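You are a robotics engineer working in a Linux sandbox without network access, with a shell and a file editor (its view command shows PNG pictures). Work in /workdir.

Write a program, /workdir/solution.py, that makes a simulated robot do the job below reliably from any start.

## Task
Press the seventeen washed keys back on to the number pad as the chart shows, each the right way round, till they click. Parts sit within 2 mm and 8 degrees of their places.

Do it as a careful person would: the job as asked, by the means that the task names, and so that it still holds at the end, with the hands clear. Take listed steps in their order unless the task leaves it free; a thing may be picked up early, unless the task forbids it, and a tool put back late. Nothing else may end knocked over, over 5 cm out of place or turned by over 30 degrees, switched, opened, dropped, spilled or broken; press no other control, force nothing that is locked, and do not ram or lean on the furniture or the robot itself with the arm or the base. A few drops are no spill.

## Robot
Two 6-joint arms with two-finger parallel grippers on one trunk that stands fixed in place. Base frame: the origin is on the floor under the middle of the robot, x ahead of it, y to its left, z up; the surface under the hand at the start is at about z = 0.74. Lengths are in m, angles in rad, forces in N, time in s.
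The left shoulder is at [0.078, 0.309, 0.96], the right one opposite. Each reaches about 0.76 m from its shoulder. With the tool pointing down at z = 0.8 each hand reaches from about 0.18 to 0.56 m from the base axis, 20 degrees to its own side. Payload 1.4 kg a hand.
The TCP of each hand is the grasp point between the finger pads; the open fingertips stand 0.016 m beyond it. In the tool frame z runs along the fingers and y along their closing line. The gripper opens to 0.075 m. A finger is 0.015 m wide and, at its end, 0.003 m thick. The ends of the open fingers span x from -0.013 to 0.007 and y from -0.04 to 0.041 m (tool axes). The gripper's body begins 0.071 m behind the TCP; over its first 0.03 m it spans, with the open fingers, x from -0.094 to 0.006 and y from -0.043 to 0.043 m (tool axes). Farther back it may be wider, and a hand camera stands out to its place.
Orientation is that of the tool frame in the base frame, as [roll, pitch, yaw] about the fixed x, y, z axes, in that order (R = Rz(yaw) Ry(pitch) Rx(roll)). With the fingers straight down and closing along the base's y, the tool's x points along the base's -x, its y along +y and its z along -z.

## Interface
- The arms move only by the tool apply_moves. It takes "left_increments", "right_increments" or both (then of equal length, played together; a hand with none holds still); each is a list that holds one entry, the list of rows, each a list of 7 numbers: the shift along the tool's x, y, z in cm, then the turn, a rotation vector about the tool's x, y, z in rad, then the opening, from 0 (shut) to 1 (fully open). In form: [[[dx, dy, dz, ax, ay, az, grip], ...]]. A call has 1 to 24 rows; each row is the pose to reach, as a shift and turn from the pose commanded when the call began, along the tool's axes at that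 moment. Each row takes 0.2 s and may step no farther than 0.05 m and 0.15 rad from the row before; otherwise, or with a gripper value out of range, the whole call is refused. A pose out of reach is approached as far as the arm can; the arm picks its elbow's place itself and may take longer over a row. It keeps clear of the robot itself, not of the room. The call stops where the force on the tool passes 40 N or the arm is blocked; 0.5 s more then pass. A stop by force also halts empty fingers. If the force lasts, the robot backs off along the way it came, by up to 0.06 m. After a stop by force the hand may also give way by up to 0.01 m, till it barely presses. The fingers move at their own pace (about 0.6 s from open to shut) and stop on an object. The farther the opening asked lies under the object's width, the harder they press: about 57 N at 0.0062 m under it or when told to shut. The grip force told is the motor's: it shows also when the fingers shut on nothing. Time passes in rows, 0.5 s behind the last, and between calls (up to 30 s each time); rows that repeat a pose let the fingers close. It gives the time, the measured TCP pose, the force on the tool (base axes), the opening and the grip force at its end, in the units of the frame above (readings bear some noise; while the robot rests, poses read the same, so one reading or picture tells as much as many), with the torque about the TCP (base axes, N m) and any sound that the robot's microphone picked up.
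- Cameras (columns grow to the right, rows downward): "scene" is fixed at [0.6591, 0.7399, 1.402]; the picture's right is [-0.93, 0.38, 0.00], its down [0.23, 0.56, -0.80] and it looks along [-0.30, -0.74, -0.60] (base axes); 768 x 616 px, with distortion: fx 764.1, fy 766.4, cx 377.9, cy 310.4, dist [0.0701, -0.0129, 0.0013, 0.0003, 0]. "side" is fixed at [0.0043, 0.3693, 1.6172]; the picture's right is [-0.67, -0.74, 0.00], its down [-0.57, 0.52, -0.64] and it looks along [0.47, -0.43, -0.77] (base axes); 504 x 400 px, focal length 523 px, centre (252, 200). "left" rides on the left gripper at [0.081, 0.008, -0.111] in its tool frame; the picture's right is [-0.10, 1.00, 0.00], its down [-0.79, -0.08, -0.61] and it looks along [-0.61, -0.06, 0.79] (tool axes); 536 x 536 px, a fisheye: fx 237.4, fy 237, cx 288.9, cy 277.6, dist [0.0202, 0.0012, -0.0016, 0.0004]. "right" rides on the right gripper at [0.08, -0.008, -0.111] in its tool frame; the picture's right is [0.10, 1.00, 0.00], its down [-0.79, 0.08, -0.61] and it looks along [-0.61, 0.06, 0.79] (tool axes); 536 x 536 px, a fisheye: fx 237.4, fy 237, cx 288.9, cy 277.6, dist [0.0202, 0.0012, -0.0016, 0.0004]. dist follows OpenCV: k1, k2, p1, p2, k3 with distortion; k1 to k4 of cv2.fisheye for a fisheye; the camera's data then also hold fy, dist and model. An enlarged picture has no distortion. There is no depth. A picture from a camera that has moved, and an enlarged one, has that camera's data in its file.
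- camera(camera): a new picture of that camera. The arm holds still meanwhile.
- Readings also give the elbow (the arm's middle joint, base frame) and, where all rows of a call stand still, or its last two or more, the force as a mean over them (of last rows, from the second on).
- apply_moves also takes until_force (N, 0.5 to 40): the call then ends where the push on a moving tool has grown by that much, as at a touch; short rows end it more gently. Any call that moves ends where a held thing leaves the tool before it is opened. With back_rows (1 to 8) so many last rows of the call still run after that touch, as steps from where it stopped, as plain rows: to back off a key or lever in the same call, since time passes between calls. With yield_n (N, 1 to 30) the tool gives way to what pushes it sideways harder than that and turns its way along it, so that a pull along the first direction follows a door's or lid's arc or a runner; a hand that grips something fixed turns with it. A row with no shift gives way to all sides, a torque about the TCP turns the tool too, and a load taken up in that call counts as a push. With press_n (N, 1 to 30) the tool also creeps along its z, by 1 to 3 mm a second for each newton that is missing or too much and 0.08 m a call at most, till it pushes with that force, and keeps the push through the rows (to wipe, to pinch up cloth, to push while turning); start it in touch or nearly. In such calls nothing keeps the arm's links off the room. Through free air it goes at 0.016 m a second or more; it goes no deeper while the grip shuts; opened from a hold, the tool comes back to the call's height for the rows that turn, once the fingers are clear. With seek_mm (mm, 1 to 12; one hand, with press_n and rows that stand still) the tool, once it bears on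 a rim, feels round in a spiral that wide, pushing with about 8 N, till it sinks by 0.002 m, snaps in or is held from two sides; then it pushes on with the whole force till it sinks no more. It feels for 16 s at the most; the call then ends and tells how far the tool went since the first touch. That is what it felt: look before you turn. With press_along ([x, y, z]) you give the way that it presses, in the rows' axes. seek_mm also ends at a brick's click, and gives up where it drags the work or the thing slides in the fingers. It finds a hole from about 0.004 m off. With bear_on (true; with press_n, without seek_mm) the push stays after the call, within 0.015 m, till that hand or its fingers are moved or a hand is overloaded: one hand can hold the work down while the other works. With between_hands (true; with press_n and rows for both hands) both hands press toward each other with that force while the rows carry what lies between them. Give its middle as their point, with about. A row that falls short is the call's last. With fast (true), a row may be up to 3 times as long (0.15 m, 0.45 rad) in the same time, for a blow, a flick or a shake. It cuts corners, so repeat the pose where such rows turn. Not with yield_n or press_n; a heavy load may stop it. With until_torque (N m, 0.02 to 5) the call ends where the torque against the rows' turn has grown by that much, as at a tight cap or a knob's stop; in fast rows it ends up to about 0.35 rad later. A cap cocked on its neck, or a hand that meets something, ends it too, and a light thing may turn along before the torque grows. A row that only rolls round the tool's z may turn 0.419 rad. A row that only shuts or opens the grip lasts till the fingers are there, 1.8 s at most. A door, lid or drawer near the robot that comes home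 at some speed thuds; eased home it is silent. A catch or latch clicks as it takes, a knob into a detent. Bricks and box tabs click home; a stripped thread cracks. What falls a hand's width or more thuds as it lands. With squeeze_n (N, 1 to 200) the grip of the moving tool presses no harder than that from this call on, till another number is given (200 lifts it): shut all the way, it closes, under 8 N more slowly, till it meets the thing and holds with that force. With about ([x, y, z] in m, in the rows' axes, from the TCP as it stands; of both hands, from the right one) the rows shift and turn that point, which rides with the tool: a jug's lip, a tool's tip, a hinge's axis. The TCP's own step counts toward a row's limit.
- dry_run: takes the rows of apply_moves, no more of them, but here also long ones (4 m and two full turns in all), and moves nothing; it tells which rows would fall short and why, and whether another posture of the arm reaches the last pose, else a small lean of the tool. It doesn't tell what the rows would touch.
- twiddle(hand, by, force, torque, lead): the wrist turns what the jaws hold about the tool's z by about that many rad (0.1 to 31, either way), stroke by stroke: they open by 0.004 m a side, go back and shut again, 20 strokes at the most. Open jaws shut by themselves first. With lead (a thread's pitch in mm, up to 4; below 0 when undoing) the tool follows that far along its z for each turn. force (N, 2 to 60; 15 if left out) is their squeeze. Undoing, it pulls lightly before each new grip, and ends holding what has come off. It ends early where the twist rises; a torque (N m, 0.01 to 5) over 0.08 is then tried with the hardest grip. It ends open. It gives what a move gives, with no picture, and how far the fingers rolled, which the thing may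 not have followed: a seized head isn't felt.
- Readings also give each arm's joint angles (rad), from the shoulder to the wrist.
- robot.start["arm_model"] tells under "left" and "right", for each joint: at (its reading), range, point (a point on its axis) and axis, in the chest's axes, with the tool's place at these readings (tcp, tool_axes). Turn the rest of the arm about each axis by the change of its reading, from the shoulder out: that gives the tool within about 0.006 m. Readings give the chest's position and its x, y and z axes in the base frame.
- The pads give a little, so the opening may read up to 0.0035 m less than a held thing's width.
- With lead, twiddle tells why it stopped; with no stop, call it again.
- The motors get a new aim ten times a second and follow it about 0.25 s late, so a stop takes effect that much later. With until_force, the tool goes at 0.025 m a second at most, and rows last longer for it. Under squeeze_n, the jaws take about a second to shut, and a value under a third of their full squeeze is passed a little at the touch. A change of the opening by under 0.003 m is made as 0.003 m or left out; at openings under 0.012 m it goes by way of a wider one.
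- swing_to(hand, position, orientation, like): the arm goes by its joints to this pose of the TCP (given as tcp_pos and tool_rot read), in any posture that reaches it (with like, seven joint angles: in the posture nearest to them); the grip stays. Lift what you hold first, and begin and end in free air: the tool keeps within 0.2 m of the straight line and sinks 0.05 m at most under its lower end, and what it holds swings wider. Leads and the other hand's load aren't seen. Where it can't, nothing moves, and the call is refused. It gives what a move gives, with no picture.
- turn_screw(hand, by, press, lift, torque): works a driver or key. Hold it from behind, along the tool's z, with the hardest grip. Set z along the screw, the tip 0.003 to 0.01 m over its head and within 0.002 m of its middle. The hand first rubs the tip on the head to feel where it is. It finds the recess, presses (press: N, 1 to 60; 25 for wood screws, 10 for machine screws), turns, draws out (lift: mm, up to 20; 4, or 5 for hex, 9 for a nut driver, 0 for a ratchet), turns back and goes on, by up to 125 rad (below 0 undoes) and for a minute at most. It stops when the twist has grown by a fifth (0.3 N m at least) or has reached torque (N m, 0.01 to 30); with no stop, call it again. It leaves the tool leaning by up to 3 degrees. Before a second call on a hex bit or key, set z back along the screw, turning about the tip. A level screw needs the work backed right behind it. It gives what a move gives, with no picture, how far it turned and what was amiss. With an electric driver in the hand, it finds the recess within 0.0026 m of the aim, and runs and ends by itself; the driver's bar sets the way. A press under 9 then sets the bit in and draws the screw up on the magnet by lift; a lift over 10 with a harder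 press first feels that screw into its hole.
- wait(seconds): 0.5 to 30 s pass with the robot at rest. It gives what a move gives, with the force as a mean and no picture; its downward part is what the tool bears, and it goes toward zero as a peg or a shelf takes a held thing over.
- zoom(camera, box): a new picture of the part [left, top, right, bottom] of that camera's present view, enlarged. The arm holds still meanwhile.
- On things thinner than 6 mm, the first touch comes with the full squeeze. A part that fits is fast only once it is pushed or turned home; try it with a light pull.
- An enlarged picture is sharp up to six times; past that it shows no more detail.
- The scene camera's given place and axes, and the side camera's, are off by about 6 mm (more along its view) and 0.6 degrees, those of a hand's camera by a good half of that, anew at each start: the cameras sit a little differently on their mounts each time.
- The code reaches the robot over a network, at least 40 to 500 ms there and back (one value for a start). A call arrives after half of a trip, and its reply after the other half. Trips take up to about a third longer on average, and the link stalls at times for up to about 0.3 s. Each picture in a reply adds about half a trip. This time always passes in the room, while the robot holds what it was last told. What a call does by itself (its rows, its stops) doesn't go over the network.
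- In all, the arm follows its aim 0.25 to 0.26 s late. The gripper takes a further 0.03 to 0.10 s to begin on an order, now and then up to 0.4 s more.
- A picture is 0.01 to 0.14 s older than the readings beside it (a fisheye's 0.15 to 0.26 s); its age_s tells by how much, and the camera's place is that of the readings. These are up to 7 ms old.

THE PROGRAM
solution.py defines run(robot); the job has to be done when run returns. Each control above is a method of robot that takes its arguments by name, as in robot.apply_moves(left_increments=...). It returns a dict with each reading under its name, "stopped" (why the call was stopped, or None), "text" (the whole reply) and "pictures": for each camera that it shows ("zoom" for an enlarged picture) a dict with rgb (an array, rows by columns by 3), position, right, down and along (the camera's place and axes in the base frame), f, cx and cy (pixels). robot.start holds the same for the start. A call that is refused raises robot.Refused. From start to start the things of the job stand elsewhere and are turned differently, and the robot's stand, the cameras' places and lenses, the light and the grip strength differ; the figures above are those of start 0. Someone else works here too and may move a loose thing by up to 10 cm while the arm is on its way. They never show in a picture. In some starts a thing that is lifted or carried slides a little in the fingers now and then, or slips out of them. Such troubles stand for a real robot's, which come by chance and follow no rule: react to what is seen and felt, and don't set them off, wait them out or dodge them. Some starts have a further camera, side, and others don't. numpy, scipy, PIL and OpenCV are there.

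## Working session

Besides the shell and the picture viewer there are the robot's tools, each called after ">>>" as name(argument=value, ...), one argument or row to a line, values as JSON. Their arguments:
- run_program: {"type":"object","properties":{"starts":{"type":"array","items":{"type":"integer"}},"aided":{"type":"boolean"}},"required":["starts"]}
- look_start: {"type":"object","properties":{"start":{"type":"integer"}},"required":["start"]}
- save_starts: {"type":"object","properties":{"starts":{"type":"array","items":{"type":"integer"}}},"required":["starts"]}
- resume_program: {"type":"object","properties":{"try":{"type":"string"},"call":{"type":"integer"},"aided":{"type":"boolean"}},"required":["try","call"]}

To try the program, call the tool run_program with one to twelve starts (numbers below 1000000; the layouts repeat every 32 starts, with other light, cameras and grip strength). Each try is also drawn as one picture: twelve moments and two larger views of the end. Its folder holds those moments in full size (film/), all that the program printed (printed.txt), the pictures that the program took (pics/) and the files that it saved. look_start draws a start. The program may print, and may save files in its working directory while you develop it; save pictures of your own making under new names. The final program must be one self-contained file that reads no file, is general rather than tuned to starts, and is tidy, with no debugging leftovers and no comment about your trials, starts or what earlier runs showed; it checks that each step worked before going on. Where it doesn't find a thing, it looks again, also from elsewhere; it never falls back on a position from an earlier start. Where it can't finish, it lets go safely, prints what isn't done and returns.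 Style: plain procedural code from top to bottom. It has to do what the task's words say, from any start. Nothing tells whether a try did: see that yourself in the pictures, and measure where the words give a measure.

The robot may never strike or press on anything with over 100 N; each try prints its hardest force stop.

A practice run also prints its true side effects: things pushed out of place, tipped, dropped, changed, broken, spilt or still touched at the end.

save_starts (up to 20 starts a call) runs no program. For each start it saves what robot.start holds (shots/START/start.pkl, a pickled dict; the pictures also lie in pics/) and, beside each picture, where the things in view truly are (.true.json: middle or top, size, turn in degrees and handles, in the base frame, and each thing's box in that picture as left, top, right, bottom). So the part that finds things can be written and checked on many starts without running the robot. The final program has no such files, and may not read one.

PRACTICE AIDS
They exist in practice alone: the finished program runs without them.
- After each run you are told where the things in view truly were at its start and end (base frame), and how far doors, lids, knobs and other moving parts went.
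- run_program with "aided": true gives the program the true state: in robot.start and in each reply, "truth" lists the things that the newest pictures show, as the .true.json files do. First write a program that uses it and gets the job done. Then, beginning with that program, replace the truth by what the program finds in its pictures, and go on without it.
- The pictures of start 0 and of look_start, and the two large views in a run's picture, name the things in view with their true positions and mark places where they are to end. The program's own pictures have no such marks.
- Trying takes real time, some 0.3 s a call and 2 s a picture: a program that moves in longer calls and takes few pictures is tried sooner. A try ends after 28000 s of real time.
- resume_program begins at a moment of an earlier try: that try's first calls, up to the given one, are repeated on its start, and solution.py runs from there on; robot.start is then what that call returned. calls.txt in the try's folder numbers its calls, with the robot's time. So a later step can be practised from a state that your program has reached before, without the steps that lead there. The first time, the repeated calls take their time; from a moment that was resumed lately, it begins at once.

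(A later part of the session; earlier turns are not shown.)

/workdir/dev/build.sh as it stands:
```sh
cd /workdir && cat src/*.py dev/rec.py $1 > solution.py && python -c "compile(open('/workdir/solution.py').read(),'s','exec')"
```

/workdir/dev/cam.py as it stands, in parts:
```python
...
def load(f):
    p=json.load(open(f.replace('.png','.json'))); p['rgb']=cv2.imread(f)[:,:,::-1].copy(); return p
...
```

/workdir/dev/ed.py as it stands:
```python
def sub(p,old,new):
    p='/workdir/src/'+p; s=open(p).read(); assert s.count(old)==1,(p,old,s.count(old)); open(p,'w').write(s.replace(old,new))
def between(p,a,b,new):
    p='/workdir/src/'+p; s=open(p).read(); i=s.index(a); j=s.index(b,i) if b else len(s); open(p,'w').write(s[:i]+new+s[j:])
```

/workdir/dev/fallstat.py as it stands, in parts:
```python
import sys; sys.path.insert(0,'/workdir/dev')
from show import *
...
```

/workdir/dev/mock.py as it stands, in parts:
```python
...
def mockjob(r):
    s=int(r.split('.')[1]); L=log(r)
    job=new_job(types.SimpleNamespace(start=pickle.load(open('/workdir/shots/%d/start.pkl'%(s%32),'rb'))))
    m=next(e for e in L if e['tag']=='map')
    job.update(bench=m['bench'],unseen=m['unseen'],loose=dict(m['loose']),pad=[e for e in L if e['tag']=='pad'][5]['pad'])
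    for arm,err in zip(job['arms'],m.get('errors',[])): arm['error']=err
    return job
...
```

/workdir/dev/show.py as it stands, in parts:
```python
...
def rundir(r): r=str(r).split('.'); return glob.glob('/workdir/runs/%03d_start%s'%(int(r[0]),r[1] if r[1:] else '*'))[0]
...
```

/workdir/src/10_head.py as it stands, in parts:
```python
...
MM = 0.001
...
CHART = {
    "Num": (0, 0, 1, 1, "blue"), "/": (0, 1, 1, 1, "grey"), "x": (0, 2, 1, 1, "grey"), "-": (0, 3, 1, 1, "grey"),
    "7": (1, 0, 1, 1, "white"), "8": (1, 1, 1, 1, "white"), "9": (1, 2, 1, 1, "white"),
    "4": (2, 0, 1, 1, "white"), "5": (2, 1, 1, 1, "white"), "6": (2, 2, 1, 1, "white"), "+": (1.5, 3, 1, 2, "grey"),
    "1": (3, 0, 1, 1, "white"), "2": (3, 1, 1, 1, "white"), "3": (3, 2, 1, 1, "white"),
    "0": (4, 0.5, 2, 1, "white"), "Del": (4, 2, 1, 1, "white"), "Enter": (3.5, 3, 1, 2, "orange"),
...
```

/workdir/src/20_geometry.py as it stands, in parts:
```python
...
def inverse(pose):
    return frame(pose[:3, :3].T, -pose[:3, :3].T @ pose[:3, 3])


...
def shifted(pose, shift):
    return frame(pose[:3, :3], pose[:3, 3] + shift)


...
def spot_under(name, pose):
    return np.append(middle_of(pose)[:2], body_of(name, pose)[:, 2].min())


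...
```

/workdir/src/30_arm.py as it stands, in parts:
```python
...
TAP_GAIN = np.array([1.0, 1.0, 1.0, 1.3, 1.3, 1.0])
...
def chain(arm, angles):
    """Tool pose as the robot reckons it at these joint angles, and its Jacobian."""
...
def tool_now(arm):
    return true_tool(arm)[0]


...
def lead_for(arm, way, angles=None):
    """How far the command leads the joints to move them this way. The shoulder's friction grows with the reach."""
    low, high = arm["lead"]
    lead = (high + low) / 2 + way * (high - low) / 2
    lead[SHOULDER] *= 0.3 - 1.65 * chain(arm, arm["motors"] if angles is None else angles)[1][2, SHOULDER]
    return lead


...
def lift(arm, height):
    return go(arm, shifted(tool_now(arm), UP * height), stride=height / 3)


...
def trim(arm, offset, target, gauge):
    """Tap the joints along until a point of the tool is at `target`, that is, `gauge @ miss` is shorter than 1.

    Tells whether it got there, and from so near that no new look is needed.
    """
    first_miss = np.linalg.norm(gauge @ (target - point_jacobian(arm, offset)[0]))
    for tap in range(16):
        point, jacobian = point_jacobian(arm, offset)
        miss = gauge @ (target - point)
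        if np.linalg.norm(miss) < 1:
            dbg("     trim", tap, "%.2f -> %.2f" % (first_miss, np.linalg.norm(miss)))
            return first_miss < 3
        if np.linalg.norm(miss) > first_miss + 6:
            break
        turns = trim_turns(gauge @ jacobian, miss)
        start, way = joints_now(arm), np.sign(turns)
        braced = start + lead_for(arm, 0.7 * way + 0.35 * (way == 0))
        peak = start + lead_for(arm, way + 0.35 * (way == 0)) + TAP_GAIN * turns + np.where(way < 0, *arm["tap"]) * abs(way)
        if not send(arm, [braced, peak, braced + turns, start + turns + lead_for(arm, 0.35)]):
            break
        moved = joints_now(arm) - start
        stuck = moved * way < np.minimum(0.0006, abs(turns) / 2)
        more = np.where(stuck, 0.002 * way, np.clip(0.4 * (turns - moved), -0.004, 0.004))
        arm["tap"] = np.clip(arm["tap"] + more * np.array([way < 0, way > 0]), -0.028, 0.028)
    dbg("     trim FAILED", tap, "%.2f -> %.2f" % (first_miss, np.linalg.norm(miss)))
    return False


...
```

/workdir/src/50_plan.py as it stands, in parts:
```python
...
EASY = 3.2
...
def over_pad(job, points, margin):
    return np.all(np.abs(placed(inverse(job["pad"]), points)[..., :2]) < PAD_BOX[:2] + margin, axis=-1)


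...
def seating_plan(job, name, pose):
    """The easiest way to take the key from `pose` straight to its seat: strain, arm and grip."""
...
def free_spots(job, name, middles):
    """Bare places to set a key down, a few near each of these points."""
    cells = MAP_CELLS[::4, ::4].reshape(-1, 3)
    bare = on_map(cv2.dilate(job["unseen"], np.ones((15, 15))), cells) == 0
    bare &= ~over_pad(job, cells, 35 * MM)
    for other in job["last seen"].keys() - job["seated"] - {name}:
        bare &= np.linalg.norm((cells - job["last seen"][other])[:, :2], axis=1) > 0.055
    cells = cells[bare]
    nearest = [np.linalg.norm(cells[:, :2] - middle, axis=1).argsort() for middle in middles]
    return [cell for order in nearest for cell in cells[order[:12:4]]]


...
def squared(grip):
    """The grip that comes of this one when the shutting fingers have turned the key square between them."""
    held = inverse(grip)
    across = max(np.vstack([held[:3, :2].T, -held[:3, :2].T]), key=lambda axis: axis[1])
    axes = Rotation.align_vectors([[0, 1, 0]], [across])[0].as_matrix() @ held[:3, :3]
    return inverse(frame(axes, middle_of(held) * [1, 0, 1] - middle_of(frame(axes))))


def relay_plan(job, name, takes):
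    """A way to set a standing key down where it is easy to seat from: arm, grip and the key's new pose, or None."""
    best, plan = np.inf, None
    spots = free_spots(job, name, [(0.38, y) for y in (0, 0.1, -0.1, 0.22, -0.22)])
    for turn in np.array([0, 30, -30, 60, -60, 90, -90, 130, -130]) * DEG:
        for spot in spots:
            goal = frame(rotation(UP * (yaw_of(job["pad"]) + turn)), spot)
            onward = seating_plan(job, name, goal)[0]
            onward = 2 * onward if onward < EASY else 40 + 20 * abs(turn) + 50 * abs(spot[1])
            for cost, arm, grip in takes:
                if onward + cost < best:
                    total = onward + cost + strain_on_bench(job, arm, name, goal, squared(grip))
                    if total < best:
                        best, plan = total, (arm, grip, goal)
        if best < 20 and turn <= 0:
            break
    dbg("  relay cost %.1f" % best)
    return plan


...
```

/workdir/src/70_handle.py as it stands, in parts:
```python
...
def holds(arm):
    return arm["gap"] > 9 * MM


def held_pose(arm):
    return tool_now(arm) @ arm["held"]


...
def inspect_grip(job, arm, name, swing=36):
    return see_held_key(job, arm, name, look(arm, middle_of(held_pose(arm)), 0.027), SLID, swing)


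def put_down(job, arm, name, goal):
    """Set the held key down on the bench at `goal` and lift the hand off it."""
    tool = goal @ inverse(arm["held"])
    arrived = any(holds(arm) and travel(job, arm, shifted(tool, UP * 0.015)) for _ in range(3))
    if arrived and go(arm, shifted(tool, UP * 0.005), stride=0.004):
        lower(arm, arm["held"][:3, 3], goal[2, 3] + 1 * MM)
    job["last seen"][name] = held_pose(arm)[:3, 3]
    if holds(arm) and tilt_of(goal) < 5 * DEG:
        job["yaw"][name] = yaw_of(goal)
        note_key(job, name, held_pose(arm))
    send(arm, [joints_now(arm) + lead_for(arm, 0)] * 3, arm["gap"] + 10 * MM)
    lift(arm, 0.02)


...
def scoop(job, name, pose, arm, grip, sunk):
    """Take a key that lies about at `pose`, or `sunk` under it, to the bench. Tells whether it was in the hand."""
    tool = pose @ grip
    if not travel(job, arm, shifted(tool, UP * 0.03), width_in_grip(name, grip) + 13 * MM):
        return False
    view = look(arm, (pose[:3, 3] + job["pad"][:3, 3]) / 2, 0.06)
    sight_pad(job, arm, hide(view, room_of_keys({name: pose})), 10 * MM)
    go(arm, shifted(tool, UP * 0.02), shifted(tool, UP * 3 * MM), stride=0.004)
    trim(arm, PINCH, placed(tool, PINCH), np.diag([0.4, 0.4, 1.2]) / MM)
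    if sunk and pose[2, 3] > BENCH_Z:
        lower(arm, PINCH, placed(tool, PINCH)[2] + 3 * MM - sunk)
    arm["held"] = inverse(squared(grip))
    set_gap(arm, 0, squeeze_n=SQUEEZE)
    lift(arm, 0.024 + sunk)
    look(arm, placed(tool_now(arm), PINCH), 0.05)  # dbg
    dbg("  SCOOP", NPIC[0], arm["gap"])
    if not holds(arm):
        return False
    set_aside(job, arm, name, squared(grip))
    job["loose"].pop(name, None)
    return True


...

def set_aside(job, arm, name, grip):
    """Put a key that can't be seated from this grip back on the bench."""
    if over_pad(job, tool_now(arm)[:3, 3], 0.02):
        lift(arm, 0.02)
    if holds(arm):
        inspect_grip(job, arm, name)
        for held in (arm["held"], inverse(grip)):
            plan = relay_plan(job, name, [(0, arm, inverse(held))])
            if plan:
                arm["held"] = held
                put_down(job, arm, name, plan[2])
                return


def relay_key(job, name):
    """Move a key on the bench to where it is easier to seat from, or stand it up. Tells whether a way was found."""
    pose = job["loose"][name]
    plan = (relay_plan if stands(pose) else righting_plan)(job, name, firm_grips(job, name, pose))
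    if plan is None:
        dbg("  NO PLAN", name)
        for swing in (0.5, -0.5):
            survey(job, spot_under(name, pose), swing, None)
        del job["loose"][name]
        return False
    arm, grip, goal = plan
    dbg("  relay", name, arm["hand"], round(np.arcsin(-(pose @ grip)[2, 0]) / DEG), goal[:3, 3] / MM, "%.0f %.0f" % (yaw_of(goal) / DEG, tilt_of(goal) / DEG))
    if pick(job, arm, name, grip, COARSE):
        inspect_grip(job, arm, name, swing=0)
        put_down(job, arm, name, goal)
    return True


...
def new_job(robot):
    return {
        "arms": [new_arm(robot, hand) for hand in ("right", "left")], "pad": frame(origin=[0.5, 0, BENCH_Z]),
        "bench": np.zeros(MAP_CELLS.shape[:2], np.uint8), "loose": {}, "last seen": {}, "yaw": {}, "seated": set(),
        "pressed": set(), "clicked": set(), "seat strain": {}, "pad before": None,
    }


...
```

View /tmp/m.png

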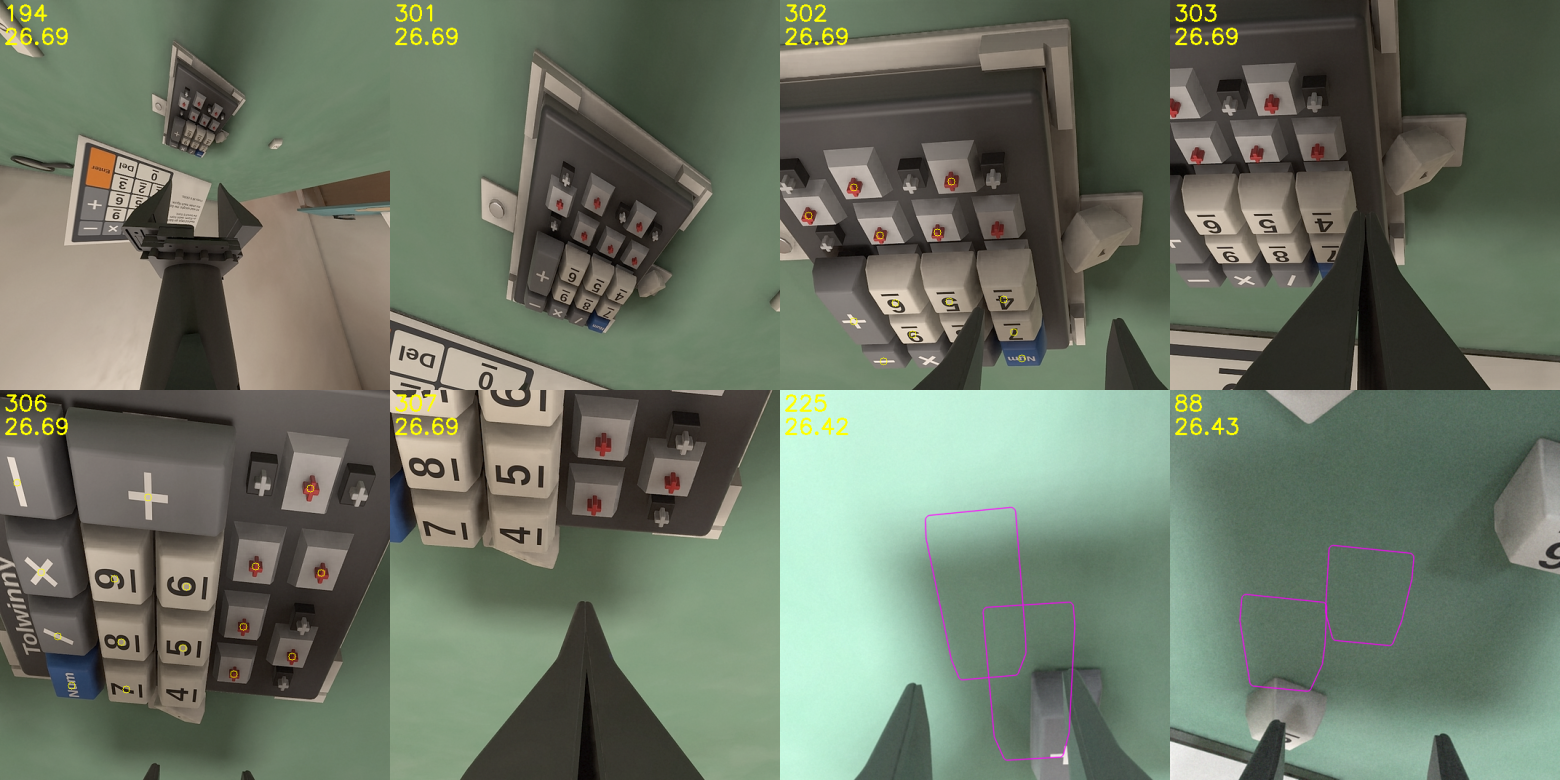

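```bash
cd /workdir && cat > /tmp/e5.py <<'E'
import sys; sys.path.insert(0,'/workdir/dev')
from ed import sub, between
sub('50_plan.py','''    """Bare places to set a key down, a few near each of these points."""''','''    """Bare places where this key has not been set down before, a few near each of these points."""''')
sub('50_plan.py','''    cells = cells[bare]
''','''    for spot in job["set down"][name]:
        bare &= np.linalg.norm(cells - spot, axis=1) > 0.025
    cells = cells[bare]
''')
sub('50_plan.py','''            onward = 2 * onward if onward < EASY else 40 + 20 * abs(turn) + 50 * abs(spot[1])
''','''            easy = onward < EASY and seating_plan(job, name, shifted(goal, [-8 * MM, 0, 0]))[0] < EASY
            onward = 2 * onward if easy else 40 + 20 * abs(turn) + 50 * abs(spot[1])
''')
sub('70_handle.py','''    job["last seen"][name] = held_pose(arm)[:3, 3]
    if holds(arm) and tilt_of''','''    job["last seen"][name] = held_pose(arm)[:3, 3]
    job["set down"][name].append(spot_under(name, goal))
    if holds(arm) and tilt_of''')
sub('70_handle.py','''"seat strain": {}, "pad before": None,
''','''"seat strain": {}, "pad before": None,
        "set down": {name: [] for name in CHART},
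''')
between('70_handle.py','def set_aside','def relay_key','''def set_aside(job, arm, name, grip, source):
    """Put a key that can't be seated from this grip down on the bench or, failing that, back at its `source`."""
    if over_pad(job, tool_now(arm)[:3, 3], 0.02):
        lift(arm, 0.02)
    if holds(arm):
        inspect_grip(job, arm, name)
        plan = relay_plan(job, name, [(0, arm, inverse(arm["held"]))])
        if plan is None:
            arm["held"] = inverse(grip)
            plan = relay_plan(job, name, [(0, arm, grip)])
        put_down(job, arm, name, plan[2] if plan else source)


''')
sub('70_handle.py','set_aside(job, arm, name, squared(grip))','set_aside(job, arm, name, squared(grip), pose)')
sub('70_handle.py','''            set_aside(job, arm, name, grip)
''','''            set_aside(job, arm, name, grip, pose)
''')
E
python /tmp/e5.py; cat runs/026_*/dbg.txt | grep -c "trim [0-9]"; grep "trim FAILED" runs/026_*/dbg.txt | cut -c1-100; grep -h ">>" runs/026_*/dbg.txt | cut -c1-90 | sed 's/row [0-9]*//' | sort | uniq -c; grep -h "relay cost" runs/026_*/dbg.txt | awk '{print int($3)}' | sort -n | uniq -c | tr '\n' ';'; for x in "41 66" "41 133" "42 270" "45 114" "67 136"; do set -- $x; echo "== $1"; grep -B9 "held $2 " runs/026_start$1/dbg.txt | cut -c1-140; done; grep -B3 -A3 "see 8 106" runs/026_start69/dbg.txt | cut -c1-140
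```

```text
967
runs/026_start39/dbg.txt:     trim FAILED 1 6.38 -> 12.82
runs/026_start41/dbg.txt:     trim FAILED 5 1.77 -> 14.28
runs/026_start41/dbg.txt:     trim FAILED 1 1.32 -> 9.24
runs/026_start41/dbg.txt:     trim FAILED 2 1.46 -> 9.05
runs/026_start41/dbg.txt:     trim FAILED 15 5.64 -> 2.82
runs/026_start42/dbg.txt:     trim FAILED 4 2.07 -> 10.13
runs/026_start42/dbg.txt:     trim FAILED 5 1.30 -> 10.74
runs/026_start42/dbg.txt:     trim FAILED 15 3.81 -> 1.10
runs/026_start42/dbg.txt:     trim FAILED 1 2.22 -> 8.35
runs/026_start42/dbg.txt:     trim FAILED 15 5.84 -> 1.19
runs/026_start42/dbg.txt:     trim FAILED 2 1.37 -> 10.32
runs/026_start42/dbg.txt:     trim FAILED 1 1.38 -> 12.72
runs/026_start42/dbg.txt:     trim FAILED 2 1.48 -> 10.43
runs/026_start42/dbg.txt:     trim FAILED 15 7.31 -> 1.42
runs/026_start43/dbg.txt:     trim FAILED 15 8.07 -> 2.56
runs/026_start43/dbg.txt:     trim FAILED 1 3.27 -> 10.84
runs/026_start43/dbg.txt:     trim FAILED 15 1.76 -> 1.28
runs/026_start43/dbg.txt:     trim FAILED 15 5.68 -> 3.99
runs/026_start43/dbg.txt:     trim FAILED 15 1.82 -> 1.78
runs/026_start45/dbg.txt:     trim FAILED 15 2.56 -> 1.44
runs/026_start45/dbg.txt:     trim FAILED 2 2.06 -> 9.39
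runs/026_start45/dbg.txt:     trim FAILED 1 2.84 -> 12.08
runs/026_start45/dbg.txt:     trim FAILED 2 2.53 -> 12.73
runs/026_start46/dbg.txt:     trim FAILED 1 3.47 -> 9.49
runs/026_start46/dbg.txt:     trim FAILED 2 1.44 -> 7.46
runs/026_start46/dbg.txt:     trim FAILED 15 4.64 -> 2.45
runs/026_start46/dbg.txt:     trim FAILED 8 4.52 -> 11.59
runs/026_start46/dbg.txt:     trim FAILED 15 13.62 -> 2.53
runs/026_start46/dbg.txt:     trim FAILED 4 3.19 -> 10.39
runs/026_start46/dbg.txt:     trim FAILED 1 2.04 -> 9.58
runs/026_start47/dbg.txt:     trim FAILED 15 6.86 -> 1.90
runs/026_start48/dbg.txt:     trim FAILED 15 5.79 -> 1.36
runs/026_start48/dbg.txt:     trim FAILED 3 1.53 -> 7.53
runs/026_start67/dbg.txt:     trim FAILED 15 12.68 -> 1.21
runs/026_start67/dbg.txt:     trim FAILED 2 2.22 -> 10.77
runs/026_start67/dbg.txt:     trim FAILED 4 2.79 -> 9.98
runs/026_start67/dbg.txt:     trim FAILED 15 8.08 -> 5.34
runs/026_start67/dbg.txt:     trim FAILED 1 3.74 -> 14.62
runs/026_start67/dbg.txt:     trim FAILED 4 1.62 -> 8.49
runs/026_start67/dbg.txt:     trim FAILED 15 9.59 -> 4.09
runs/026_start67/dbg.txt:     trim FAILED 15 14.12 -> 1.52
runs/026_start67/dbg.txt:     trim FAILED 2 1.26 -> 9.81
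runs/026_start67/dbg.txt:     trim FAILED 15 9.76 -> 5.82
runs/026_start67/dbg.txt:     trim FAILED 15 3.22 -> 1.32
runs/026_start67/dbg.txt:     trim FAILED 15 5.89 -> 1.59
runs/026_start69/dbg.txt:     trim FAILED 15 9.85 -> 4.86
runs/026_start69/dbg.txt:     trim FAILED 3 1.41 -> 10.26
runs/026_start69/dbg.txt:     trim FAILED 1 3.99 -> 13.45
runs/026_start70/dbg.txt:     trim FAILED 1 3.68 -> 10.40
runs/026_start70/dbg.txt:     trim FAILED 8 10.92 -> 32.20
runs/026_start70/dbg.txt:     trim FAILED 3 1.97 -> 35.27
runs/026_start70/dbg.txt:     trim FAILED 2 1.41 -> 19.50
runs/026_start70/dbg.txt:     trim FAILED 15 7.62 -> 1.27
runs/026_start70/dbg.txt:     trim FAILED 2 3.42 -> 9.57
runs/026_start70/dbg.txt:     trim FAILED 15 11.15 -> 3.74
runs/026_start70/dbg.txt:     trim FAILED 15 10.17 -> 1.14
      1    >> STOP stopped in  (left hand): the arm was blocked; the commanded pose is now th
      1    >> STOP stopped in  (right hand): the held thing left the tool; the commanded pos
      2    >> STOP stopped in  (right hand): the held thing left the tool; the commanded pose
     72 0;     25 1;      5 2;      4 3;      2 4;      2 5;      1 7;      2 8;      1 9;== 41
     press 15 [0.15, -0.15, 11.12] snap 0.0147
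   open 0.0147 0.0178 rose 13.3
   check 61 {}
KEY / cost 0.1 ('right', 25) t 219.8 call 122 [398.6 109.1 754.4] -39 0
   see / 63 [0.98, 0.76] (array([-4.6, -3.2, -4.8,  0.9, -0.3,  0.2]), 'z 742.4')
   see / 64 [0.96, 0.79] (array([ 0. ,  0.2, -0.2,  0.3, -0.5, -0. ]), 'z 740.7')
     trim 7 5.28 -> 0.90
   see / 65 [0.96, 0.89] (array([-0. ,  0.1,  0.3,  0.3, -0.5, -0. ]), 'z 740.6')
     trim 0 0.71 -> 0.71
   held 66 [0.94, 0.8] [ 0.1  4.4  1.   2.2 -1.7 -1.5] 0.0158 [ 0.3 -4.6  9. ]
== 41
     trim 9 3.92 -> 0.81
   see 8 129 [0.93, 0.99] (array([ 0.3,  0.1,  0.4,  0.2, -0.7,  0. ]), 'z 740.7')
     trim FAILED 5 1.77 -> 14.28
   see 8 130 [0.92, 0.89] (array([ 1.3, -1. ,  0. ,  0.2, -0.8, -0.2]), 'z 740.4')
     trim 11 14.43 -> 0.71
   see 8 131 [0.92, 0.99] (array([-0.8,  1.2,  0.5,  0.2, -0.7,  0.2]), 'z 740.7')
     trim FAILED 1 1.32 -> 9.24
   see 8 132 [0.93, 1.0] (array([-0.5,  0.3, -0.2,  0.1, -0.6,  0.1]), 'z 740.2')
     trim 5 9.85 -> 0.82
   held 133 [0.93, 0.98] [ 0.1  0.7  0.5  0.3 -0.9 -0.1] 0.0151 [ 0.1 -1.4  9.2]
== 42
   check 263 {'Num': inf}
   check 264 {'Num': inf}
   check 265 {}
KEY 3 cost 0.0 ('right', 20) t 1542.3 call 911 [ 549.1 -208.7  751. ] -59 0
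   see 3 267 [0.96, 1.0] (array([ 1.6, -1.7, -3.1,  0.3, -0.3, -0.4]), 'z 740.8')
   see 3 268 [0.93, 1.0] (array([ 0.1,  0.4, -0. ,  0.3, -0.4,  0.1]), 'z 740.4')
     trim 2 8.37 -> 0.75
   see 3 269 [0.93, 0.99] (array([ 0.2,  0.3, -0.2,  0.3, -0.4,  0. ]), 'z 740.1')
     trim 5 1.39 -> 0.95
   held 270 [0.93, 0.97] [-0.   0.2  0.6  0.4 -0.1  0. ] 0.0147 [ 0.  -1.4  9. ]
== 45
   held 109 [0.95, 0.85] [ 0.   0.1 -0.   0.1  0.1 -0.1] 0.015 [ 0.  -0.9  9.7]
   over 109 [ 0.3 -0.3  1.1  0.1  0.  -0. ]
     press 15 [-0.41, -0.02, 12.04] snap 0.015
   open 0.015 0.018 rose 16.9
   check 110 {}
KEY 7 cost 0.4 ('left', 30) t 532.9 call 295 [369.2 -67.1 748.8] -61 0
   see 7 112 [0.93, 1.0] (array([-2. ,  3. , -0.7,  0.3, -0.3,  0.1]), 'z 741.0')
   see 7 113 [0.87, 1.0] (array([ 0.5,  0.3, -0.1,  0.3, -0.5, -0. ]), 'z 740.3')
     trim 0 0.74 -> 0.74
   held 114 [0.9, 0.86] [ 0.3  1.   1.2  0.1 -0.8 -0.1] 0.0155 [-0.2 -2.   9. ]
== 67
   see 4 131 [0.93, 1.0] (array([ 0.6, -2.1, -2.1, -0. , -0.2, -0.4]), 'z 741.2')
   see 4 132 [0.83, 1.0] (array([ 1.1, -0.4, -0. , -0.3, -0.2, -0.1]), 'z 740.7')
     trim FAILED 4 2.79 -> 9.98
   see 4 133 [0.82, 0.92] (array([-1.1, -0.1, -0.6, -0.3, -0.1,  0. ]), 'z 739.8')
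     trim FAILED 15 8.08 -> 5.34
   see 4 134 [0.81, 0.9] (array([ 0.7, -0.8,  1.3, -0.5, -0.4,  0. ]), 'z 741.1')
     trim 4 8.25 -> 0.86
   see 4 135 [0.83, 1.0] (array([-0.5,  1.5, -0.1, -0.4, -0.3,  0.2]), 'z 740.6')
     trim 0 0.99 -> 0.99
   held 136 [0.88, 0.95] [ 0.   1.1  1.9 -0.7 -0.8  0.2] 0.0157 [ 0.1 -1.4  8.2]
     trim 2 1.53 -> 0.45
   held 105 [0.86, 0.89] [ 0.2 -0.   1.3  0.6 -1.5 -0.5] 0.0176 [-0.  -4.2  3.2]
KEY 8 cost 0.3 ('right', 30) t 597.9 call 303 [397.1 -57.7 745.5] -89 0
   see 8 106 [0.28, 0.0] True
  read 108 8 0.99 0.77 [346.8 -84.5 739.7] -101
KEY 8 cost 0.3 ('right', 30) t 620.8 call 311 [346.8 -84.5 746.8] -101 0
   see 8 109 [0.94, 1.0] (array([-0.6, -2.5,  0.7, -0.1, -0.5,  0.2]), 'z 740.3')
```

```bash
cd /workdir && for r in 024 025 026; do cat runs/${r}_*/dbg.txt | awk '/trim FAILED/{f++; s+=$3+1} /trim [0-9]/{n++; s+=$2} END{print n,f,s/(n+f)}'; done; cat > dev/taps.py <<'E'
import sys; sys.path.insert(0,'/workdir/dev')
from mock import *
job=mockjob('22.12'); arms={a['hand']:a for a in job['arms']}
def taps(r):
    out=[]
    for e in pickle.load(open(rundir(r)+'/sends.pkl','rb')):
        if e['by']!='trim': out.append(None); continue
        arm=arms[e['hand']]; T,J=chain(arm,e['m0'])
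        turns=e['aims'][2]-e['aims'][0]
        q0=e['m0']-e['play']*np.tanh((e['a0']-e['m0'])/.003); q1=e['m1']-e['play']*np.tanh((e['aims'][-1]-e['m1'])/.003)
        out.append(dict(call=e['call'],hand=e['hand'],r=-J[2,1],z=T[2,3],turns=turns/MM,peak=(e['aims'][1]-q0)/MM,moved=(q1-q0)/MM,tap=e['tap']/MM,lead=e['lead']/MM,q=q0,rest=(e['aims'][-1]-q1)/MM,braced=(e['aims'][0]-q0)/MM))
    return out
if __name__=='__main__':
    last=None
    for t in taps(sys.argv[1]):
        if t and int(sys.argv[2])<=t['call']<=int(sys.argv[3]): print('-' if last is None else ' ',t['call'],t['hand'][0],'r%.2f e%.2f'%(t['r'],t['q'][2]),'want',t['turns'][[1,3,4]],'peak',t['peak'][[1,3,4]],'moved',t['moved'][:5],'tap',t['tap'][:,1],'lead',t['lead'][:,1])
        last=t
E
grep -n -B12 "1.97 -> 35.27" runs/026_start70/dbg.txt | grep "KEY\|trim" | cut -c1-120;  grep -B5 "see 8 129" runs/026_start41/dbg.txt | grep KEY
```

```text
902 85 4.73151
850 51 3.74806
967 56 3.17791
236-KEY 8 cost 2.2 ('left', 35) t 972.9 call 501 [447.6 174.8 746. ] -101 0
239-     trim FAILED 8 10.92 -> 32.20
241-     trim 4 31.89 -> 0.81
243:     trim FAILED 3 1.97 -> 35.27
KEY 8 cost 0.1 ('right', 25) t 650.8 call 364 [466.   34.1 752.2] -83 0
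```

```bash
cd /workdir && python dev/taps.py 26.70 501 530; python dev/taps.py 26.41 364 405
```

```text
- 507 l r0.36 e2.24 want [ 10.9 -20.   -7.6] peak [ 35.7 -84.4 -38.9] moved [ -1.6  -0.3  -0.2 -20.8 -13.6] tap [-20.6   7.7] lead [-40.5  18.9]
  508 l r0.37 e2.24 want [ 17.7 -11.2   0. ] peak [ 44.7 -72.7   3.2] moved [ -0.4   5.8   0.2 -11.4  -0.3] tap [-20.6   9.7] lead [-40.5  18.9]
  509 l r0.37 e2.24 want [11.7  0.   0. ] peak [ 42.7 -11.3   3.2] moved [ 0.1  1.5 -0.1  0.2 -0. ] tap [-20.6  13.7] lead [-40.5  18.9]
  510 l r0.37 e2.24 want [10.2  0.   0. ] peak [ 45.2 -11.3   3.2] moved [ 0.3  3.9  0.7  0.7 -0.5] tap [-20.6  17.7] lead [-40.5  18.9]
  511 l r0.37 e2.24 want [5.5 0.  0. ] peak [ 43.  -11.3   3.2] moved [-0.2  4.3 -0.3 -0.2  0.1] tap [-20.6  20.2] lead [-40.5  18.9]
  512 l r0.37 e2.24 want [1.5 0.  0. ] peak [ 39.4 -11.3   3.2] moved [-1.4  0.8  1.4 -0.1 -0.3] tap [-20.6  20.7] lead [-40.5  18.9]
  513 l r0.37 e2.24 want [ 0.  -1.6 -5. ] peak [ -0.4 -60.2 -33.1] moved [ 3.3  0.8  0.2 -1.1 -4.4] tap [-20.6  21. ] lead [-40.5  18.9]
  514 l r0.37 e2.24 want [-0.9  0.   6.9] peak [-58.3 -11.3  24. ] moved [ -0.9 -29.5   0.1   0.1  -0.9] tap [-20.6  21. ] lead [-40.5  18.9]
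  516 l r0.37 e2.24 want [20.  0.  4.] peak [ 58.4 -11.3  22.3] moved [-4.1 20.6  0.3  1.1 -1.6] tap [-16.6  21. ] lead [-40.5  18.9]
  517 l r0.37 e2.24 want [7. 0. 0.] peak [ 45.1 -11.3   3.2] moved [ 3.5  2.7  0.3 -0.2  0.2] tap [-16.6  20.8] lead [-40.5  18.9]
  518 l r0.37 e2.24 want [4.2 0.  5.3] peak [ 43.9 -11.3  25.9] moved [-3.1  4.7  0.9  0.1  1.3] tap [-16.6  22.5] lead [-40.5  18.9]
  519 l r0.37 e2.24 want [ 0.  -3.9  0. ] peak [ -0.4 -63.4   3.2] moved [ 2.4 -0.4  1.8 -4.8  1.6] tap [-16.6  22.3] lead [-40.5  18.9]
  521 l r0.37 e2.24 want [1.7 0.  3.6] peak [ 41.2 -11.3  25.3] moved [-1.5 -0.3  2.3  0.  -1.4] tap [-16.6  22.3] lead [-40.5  18.9]
  522 l r0.37 e2.24 want [ 2.  -5.6  0. ] peak [ 43.5 -65.2   3.2] moved [ 1.5  3.9  3.1 -7.4  1.1] tap [-16.6  24.3] lead [-40.5  18.9]
  523 l r0.37 e2.25 want [-2.5 -3.7  3.7] peak [-55.8 -62.   27.5] moved [ -0.6 -33.9   1.5  -6.8   0.6] tap [-16.6  23.6] lead [-40.5  18.9]
  525 l r0.37 e2.25 want [20.   2.7  0. ] peak [61.  13.7  3.2] moved [-1.3 18.8  0.  13.9 -1. ] tap [-12.6  23.6] lead [-40.5  18.9]
  526 l r0.37 e2.25 want [ 10.6 -11.2   0. ] peak [ 51.8 -70.6   3.2] moved [ 0.   9.   0.3 -5.3  0.3] tap [-12.6  24.1] lead [-40.5  18.9]
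  527 l r0.37 e2.25 want [ 1.5 -6.7  0. ] peak [ 43.4 -67.    3.2] moved [ 0.2  4.7  1.6 -4.6 -0.3] tap [-12.6  24.7] lead [-40.5  18.9]
  528 l r0.37 e2.25 want [-3.6 -4.8  0. ] peak [-52.9 -64.8   3.2] moved [  0.2 -27.8   6.5  -9.7  -0.1] tap [-12.6  23.4] lead [-40.5  18.9]
  529 l r0.37 e2.26 want [20.  -5.2  0. ] peak [ 60.7 -63.4   3.2] moved [-2.4 16.9  0.9 -9.1 -0.1] tap [-8.6 23.4] lead [-40.5  18.9]
  530 l r0.37 e2.26 want [ 6.2  0.  -5.2] peak [ 48.1 -11.3 -33.5] moved [ -1.9   7.7   0.9  -0.  -11.2] tap [-8.6 24.7] lead [-40.5  18.9]
- 369 r r0.50 e1.27 want [2.7 0.  0. ] peak [42.2 11.1  4.9] moved [-0.7  0.1  0.  -0.   0.3] tap [-11.9   8.6] lead [-38.   27.4]
  370 r r0.50 e1.27 want [2.8 0.  0. ] peak [44.2 11.1  4.9] moved [-1.   1.8 -0.3 -0.3  0.6] tap [-11.9  10.6] lead [-38.   27.4]
  371 r r0.50 e1.27 want [ 1.1  0.  -6.9] peak [ 42.9  11.1 -31. ] moved [-0.3  4.3  0.9  0.2 -8.2] tap [-11.9  11. ] lead [-38.   27.4]
  372 r r0.50 e1.27 want [-3.8  0.   0. ] peak [-58.3  11.1   4.9] moved [ 2.2 -4.2  2.  -0.4  0.5] tap [-11.9   9.7] lead [-38.   27.4]
  373 r r0.50 e1.27 want [-0.5  0.   6. ] peak [-54.8  11.1  37.3] moved [ 0.1 -1.9 -0.2 -0.5  7.6] tap [-11.7   9.7] lead [-38.   27.4]
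  374 r r0.50 e1.27 want [1.7 0.  0. ] peak [42.2 11.1  4.9] moved [0.8 2.4 0.6 0.7 0.5] tap [-11.1   9.7] lead [-38.   27.4]
  375 r r0.50 e1.27 want [-1.1  0.   0. ] peak [-54.8  11.1   4.9] moved [-0.5 -1.7  1.7 -0.4 -1.4] tap [-11.1   9.4] lead [-38.   27.4]
  376 r r0.50 e1.28 want [ 0.  -3.4  0. ] peak [  6.9 -32.5   4.9] moved [-0.6 -0.1  0.1 -6.9  0.3] tap [-10.9   9.4] lead [-38.   27.4]
  377 r r0.50 e1.28 want [0.  3.3 0. ] peak [ 6.9 31.7  4.9] moved [ 0.1  1.  -0.3  0.6 -0.2] tap [-10.9   9.4] lead [-38.   27.4]
  379 r r0.50 e1.28 want [-1.2  0.   0. ] peak [-54.8  11.1   4.9] moved [-0.2 -1.3  2.5 -0.2  0.5] tap [-10.9   9.4] lead [-38.   27.4]
  380 r r0.50 e1.28 want [-1.3  0.   0. ] peak [-54.8  11.1   4.9] moved [-1.7 -5.1  1.1  0.2  0.7] tap [-10.9   9.4] lead [-38.   27.4]
  381 r r0.50 e1.28 want [ 3.1  0.  -7.2] peak [ 43.3  11.1 -30.9] moved [-1.2  0.9  0.1  0.2 -8.2] tap [-9.3  9.4] lead [-38.   27.4]
  382 r r0.50 e1.28 want [2.1 0.  0. ] peak [43.1 11.1  4.9] moved [ 0.6  0.3  1.7 -0.3 -0.1] tap [-9.3 10.3] lead [-38.   27.4]
  383 r r0.50 e1.28 want [ 1.3 -3.2  0. ] peak [ 44.3 -30.8   4.9] moved [ 0.5  7.7  5.5 -0.   1.4] tap [-9.3 12.3] lead [-38.   27.4]
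  385 r r0.49 e1.29 want [-8.7 -9.6  7.2] peak [-60.5 -41.1  38.3] moved [-1.5 -1.4 -0.3 -9.4 11.7] tap [-9.3  9.7] lead [-38.   27.4]
  386 r r0.50 e1.29 want [-7.1  0.  -8.6] peak [-61.9  11.1 -32.3] moved [ 1.8  0.1 -0.6  0.5 -8.6] tap [-12.3   9.7] lead [-38.   27.4]
  387 r r0.50 e1.29 want [-6.7  0.   5.4] peak [-63.5  11.1  34. ] moved [ 1.6 -0.9 -0.   0.2  9.8] tap [-14.3   9.7] lead [-38.   27.4]
  388 r r0.50 e1.29 want [-5.6  0.   0. ] peak [-64.7  11.1   4.9] moved [ 0.  -3.6  0.8  0.  -0.8] tap [-16.6   9.7] lead [-38.   27.4]
  389 r r0.50 e1.29 want [-2.4  0.   0. ] peak [-62.4  11.1   4.9] moved [-0.9 -9.4 -0.5 -0.4 -0.2] tap [-17.4   9.7] lead [-38.   27.4]
  390 r r0.50 e1.29 want [7.4 0.  0. ] peak [47.9 11.1  4.9] moved [-0.2  4.  -0.  -0.1 -1. ] tap [-14.6   9.7] lead [-38.   27.4]
  391 r r0.50 e1.29 want [3.4 0.  0. ] peak [45.3 11.1  4.9] moved [0.8 7.8 0.4 0.2 0.6] tap [-14.6  11.1] lead [-38.   27.4]
  392 r r0.50 e1.29 want [-4.6  0.   0. ] peak [-61.8  11.1   4.9] moved [-0.4 -5.6 -0.7 -0.3  0.1] tap [-14.6   9.3] lead [-38.   27.4]
  393 r r0.50 e1.29 want [1.6 0.  0. ] peak [41.7 11.1  4.9] moved [ 0.4  3.3  0.8  0.3 -0.2] tap [-14.2   9.3] lead [-38.   27.4]
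  394 r r0.50 e1.29 want [-2.2  0.   0. ] peak [-59.   11.1   4.9] moved [ 0.3 -3.  -0.2  0.3 -0.6] tap [-14.2   8.6] lead [-38.   27.4]
  395 r r0.50 e1.29 want [0.9 0.  0. ] peak [40.3 11.1  4.9] moved [ 0.5  0.6 -0.   0.3  1.1] tap [-13.9   8.6] lead [-38.   27.4]
  397 r r0.50 e1.29 want [-0.8  0.  -4.6] peak [-57.4  11.1 -27.1] moved [ 1.  -8.3  1.8 -0.6 -8. ] tap [-13.9   8.7] lead [-38.   27.4]
  399 r r0.50 e1.29 want [7.  0.  3.2] peak [46.5 11.1 29.4] moved [-0.   3.1  0.   0.1  1.8] tap [-10.9   8.7] lead [-38.   27.4]
  400 r r0.50 e1.29 want [3.9 0.  0. ] peak [44.9 11.1  4.9] moved [ 0.1 14.2  0.2  2.1  0.8] tap [-10.9  10.3] lead [-38.   27.4]
  401 r r0.50 e1.29 want [-10.3  -2.8   0. ] peak [-63.7 -32.3   4.9] moved [ 0.5 -4.6 -0.8 -5.8 -0.3] tap [-10.9   6.3] lead [-38.   27.4]
  402 r r0.50 e1.29 want [-5.2  3.4  0. ] peak [-61.   32.9   4.9] moved [-0.1 -3.6  0.7  5.5 -0.8] tap [-13.2   6.3] lead [-38.   27.4]
  403 r r0.50 e1.29 want [-1.9 -2.8  0. ] peak [-58.3 -31.1   4.9] moved [ -1.   -3.4   4.9 -10.2  -1.1] tap [-13.8   6.3] lead [-38.   27.4]
```

```bash
cd /workdir && cat > /tmp/e6.py <<'E'
import sys; sys.path.insert(0,'/workdir/dev')
from ed import sub, between
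sub('30_arm.py','''        more = np.where(stuck, 0.002 * way, np.clip(0.4 * (turns - moved), -0.004, 0.004))
''','''        more = way * np.where(stuck, 0.002, np.clip(0.4 * (turns - moved) * way, -0.012, 0.004))
''')
sub('30_arm.py','''        peak = start + lead_for(arm, way + 0.35 * (way == 0)) + TAP_GAIN * turns + np.where(way < 0, *arm["tap"]) * abs(way)
''','''        push = TAP_GAIN * turns + np.where(way < 0, *arm["tap"]) * abs(way)
        peak = start + lead_for(arm, way + 0.35 * (way == 0)) + push
''')
E
python /tmp/e6.py; sh dev/build.sh; mkdir -p old/v5; cp src/*.py old/v5/
```

```text
(no output)
```

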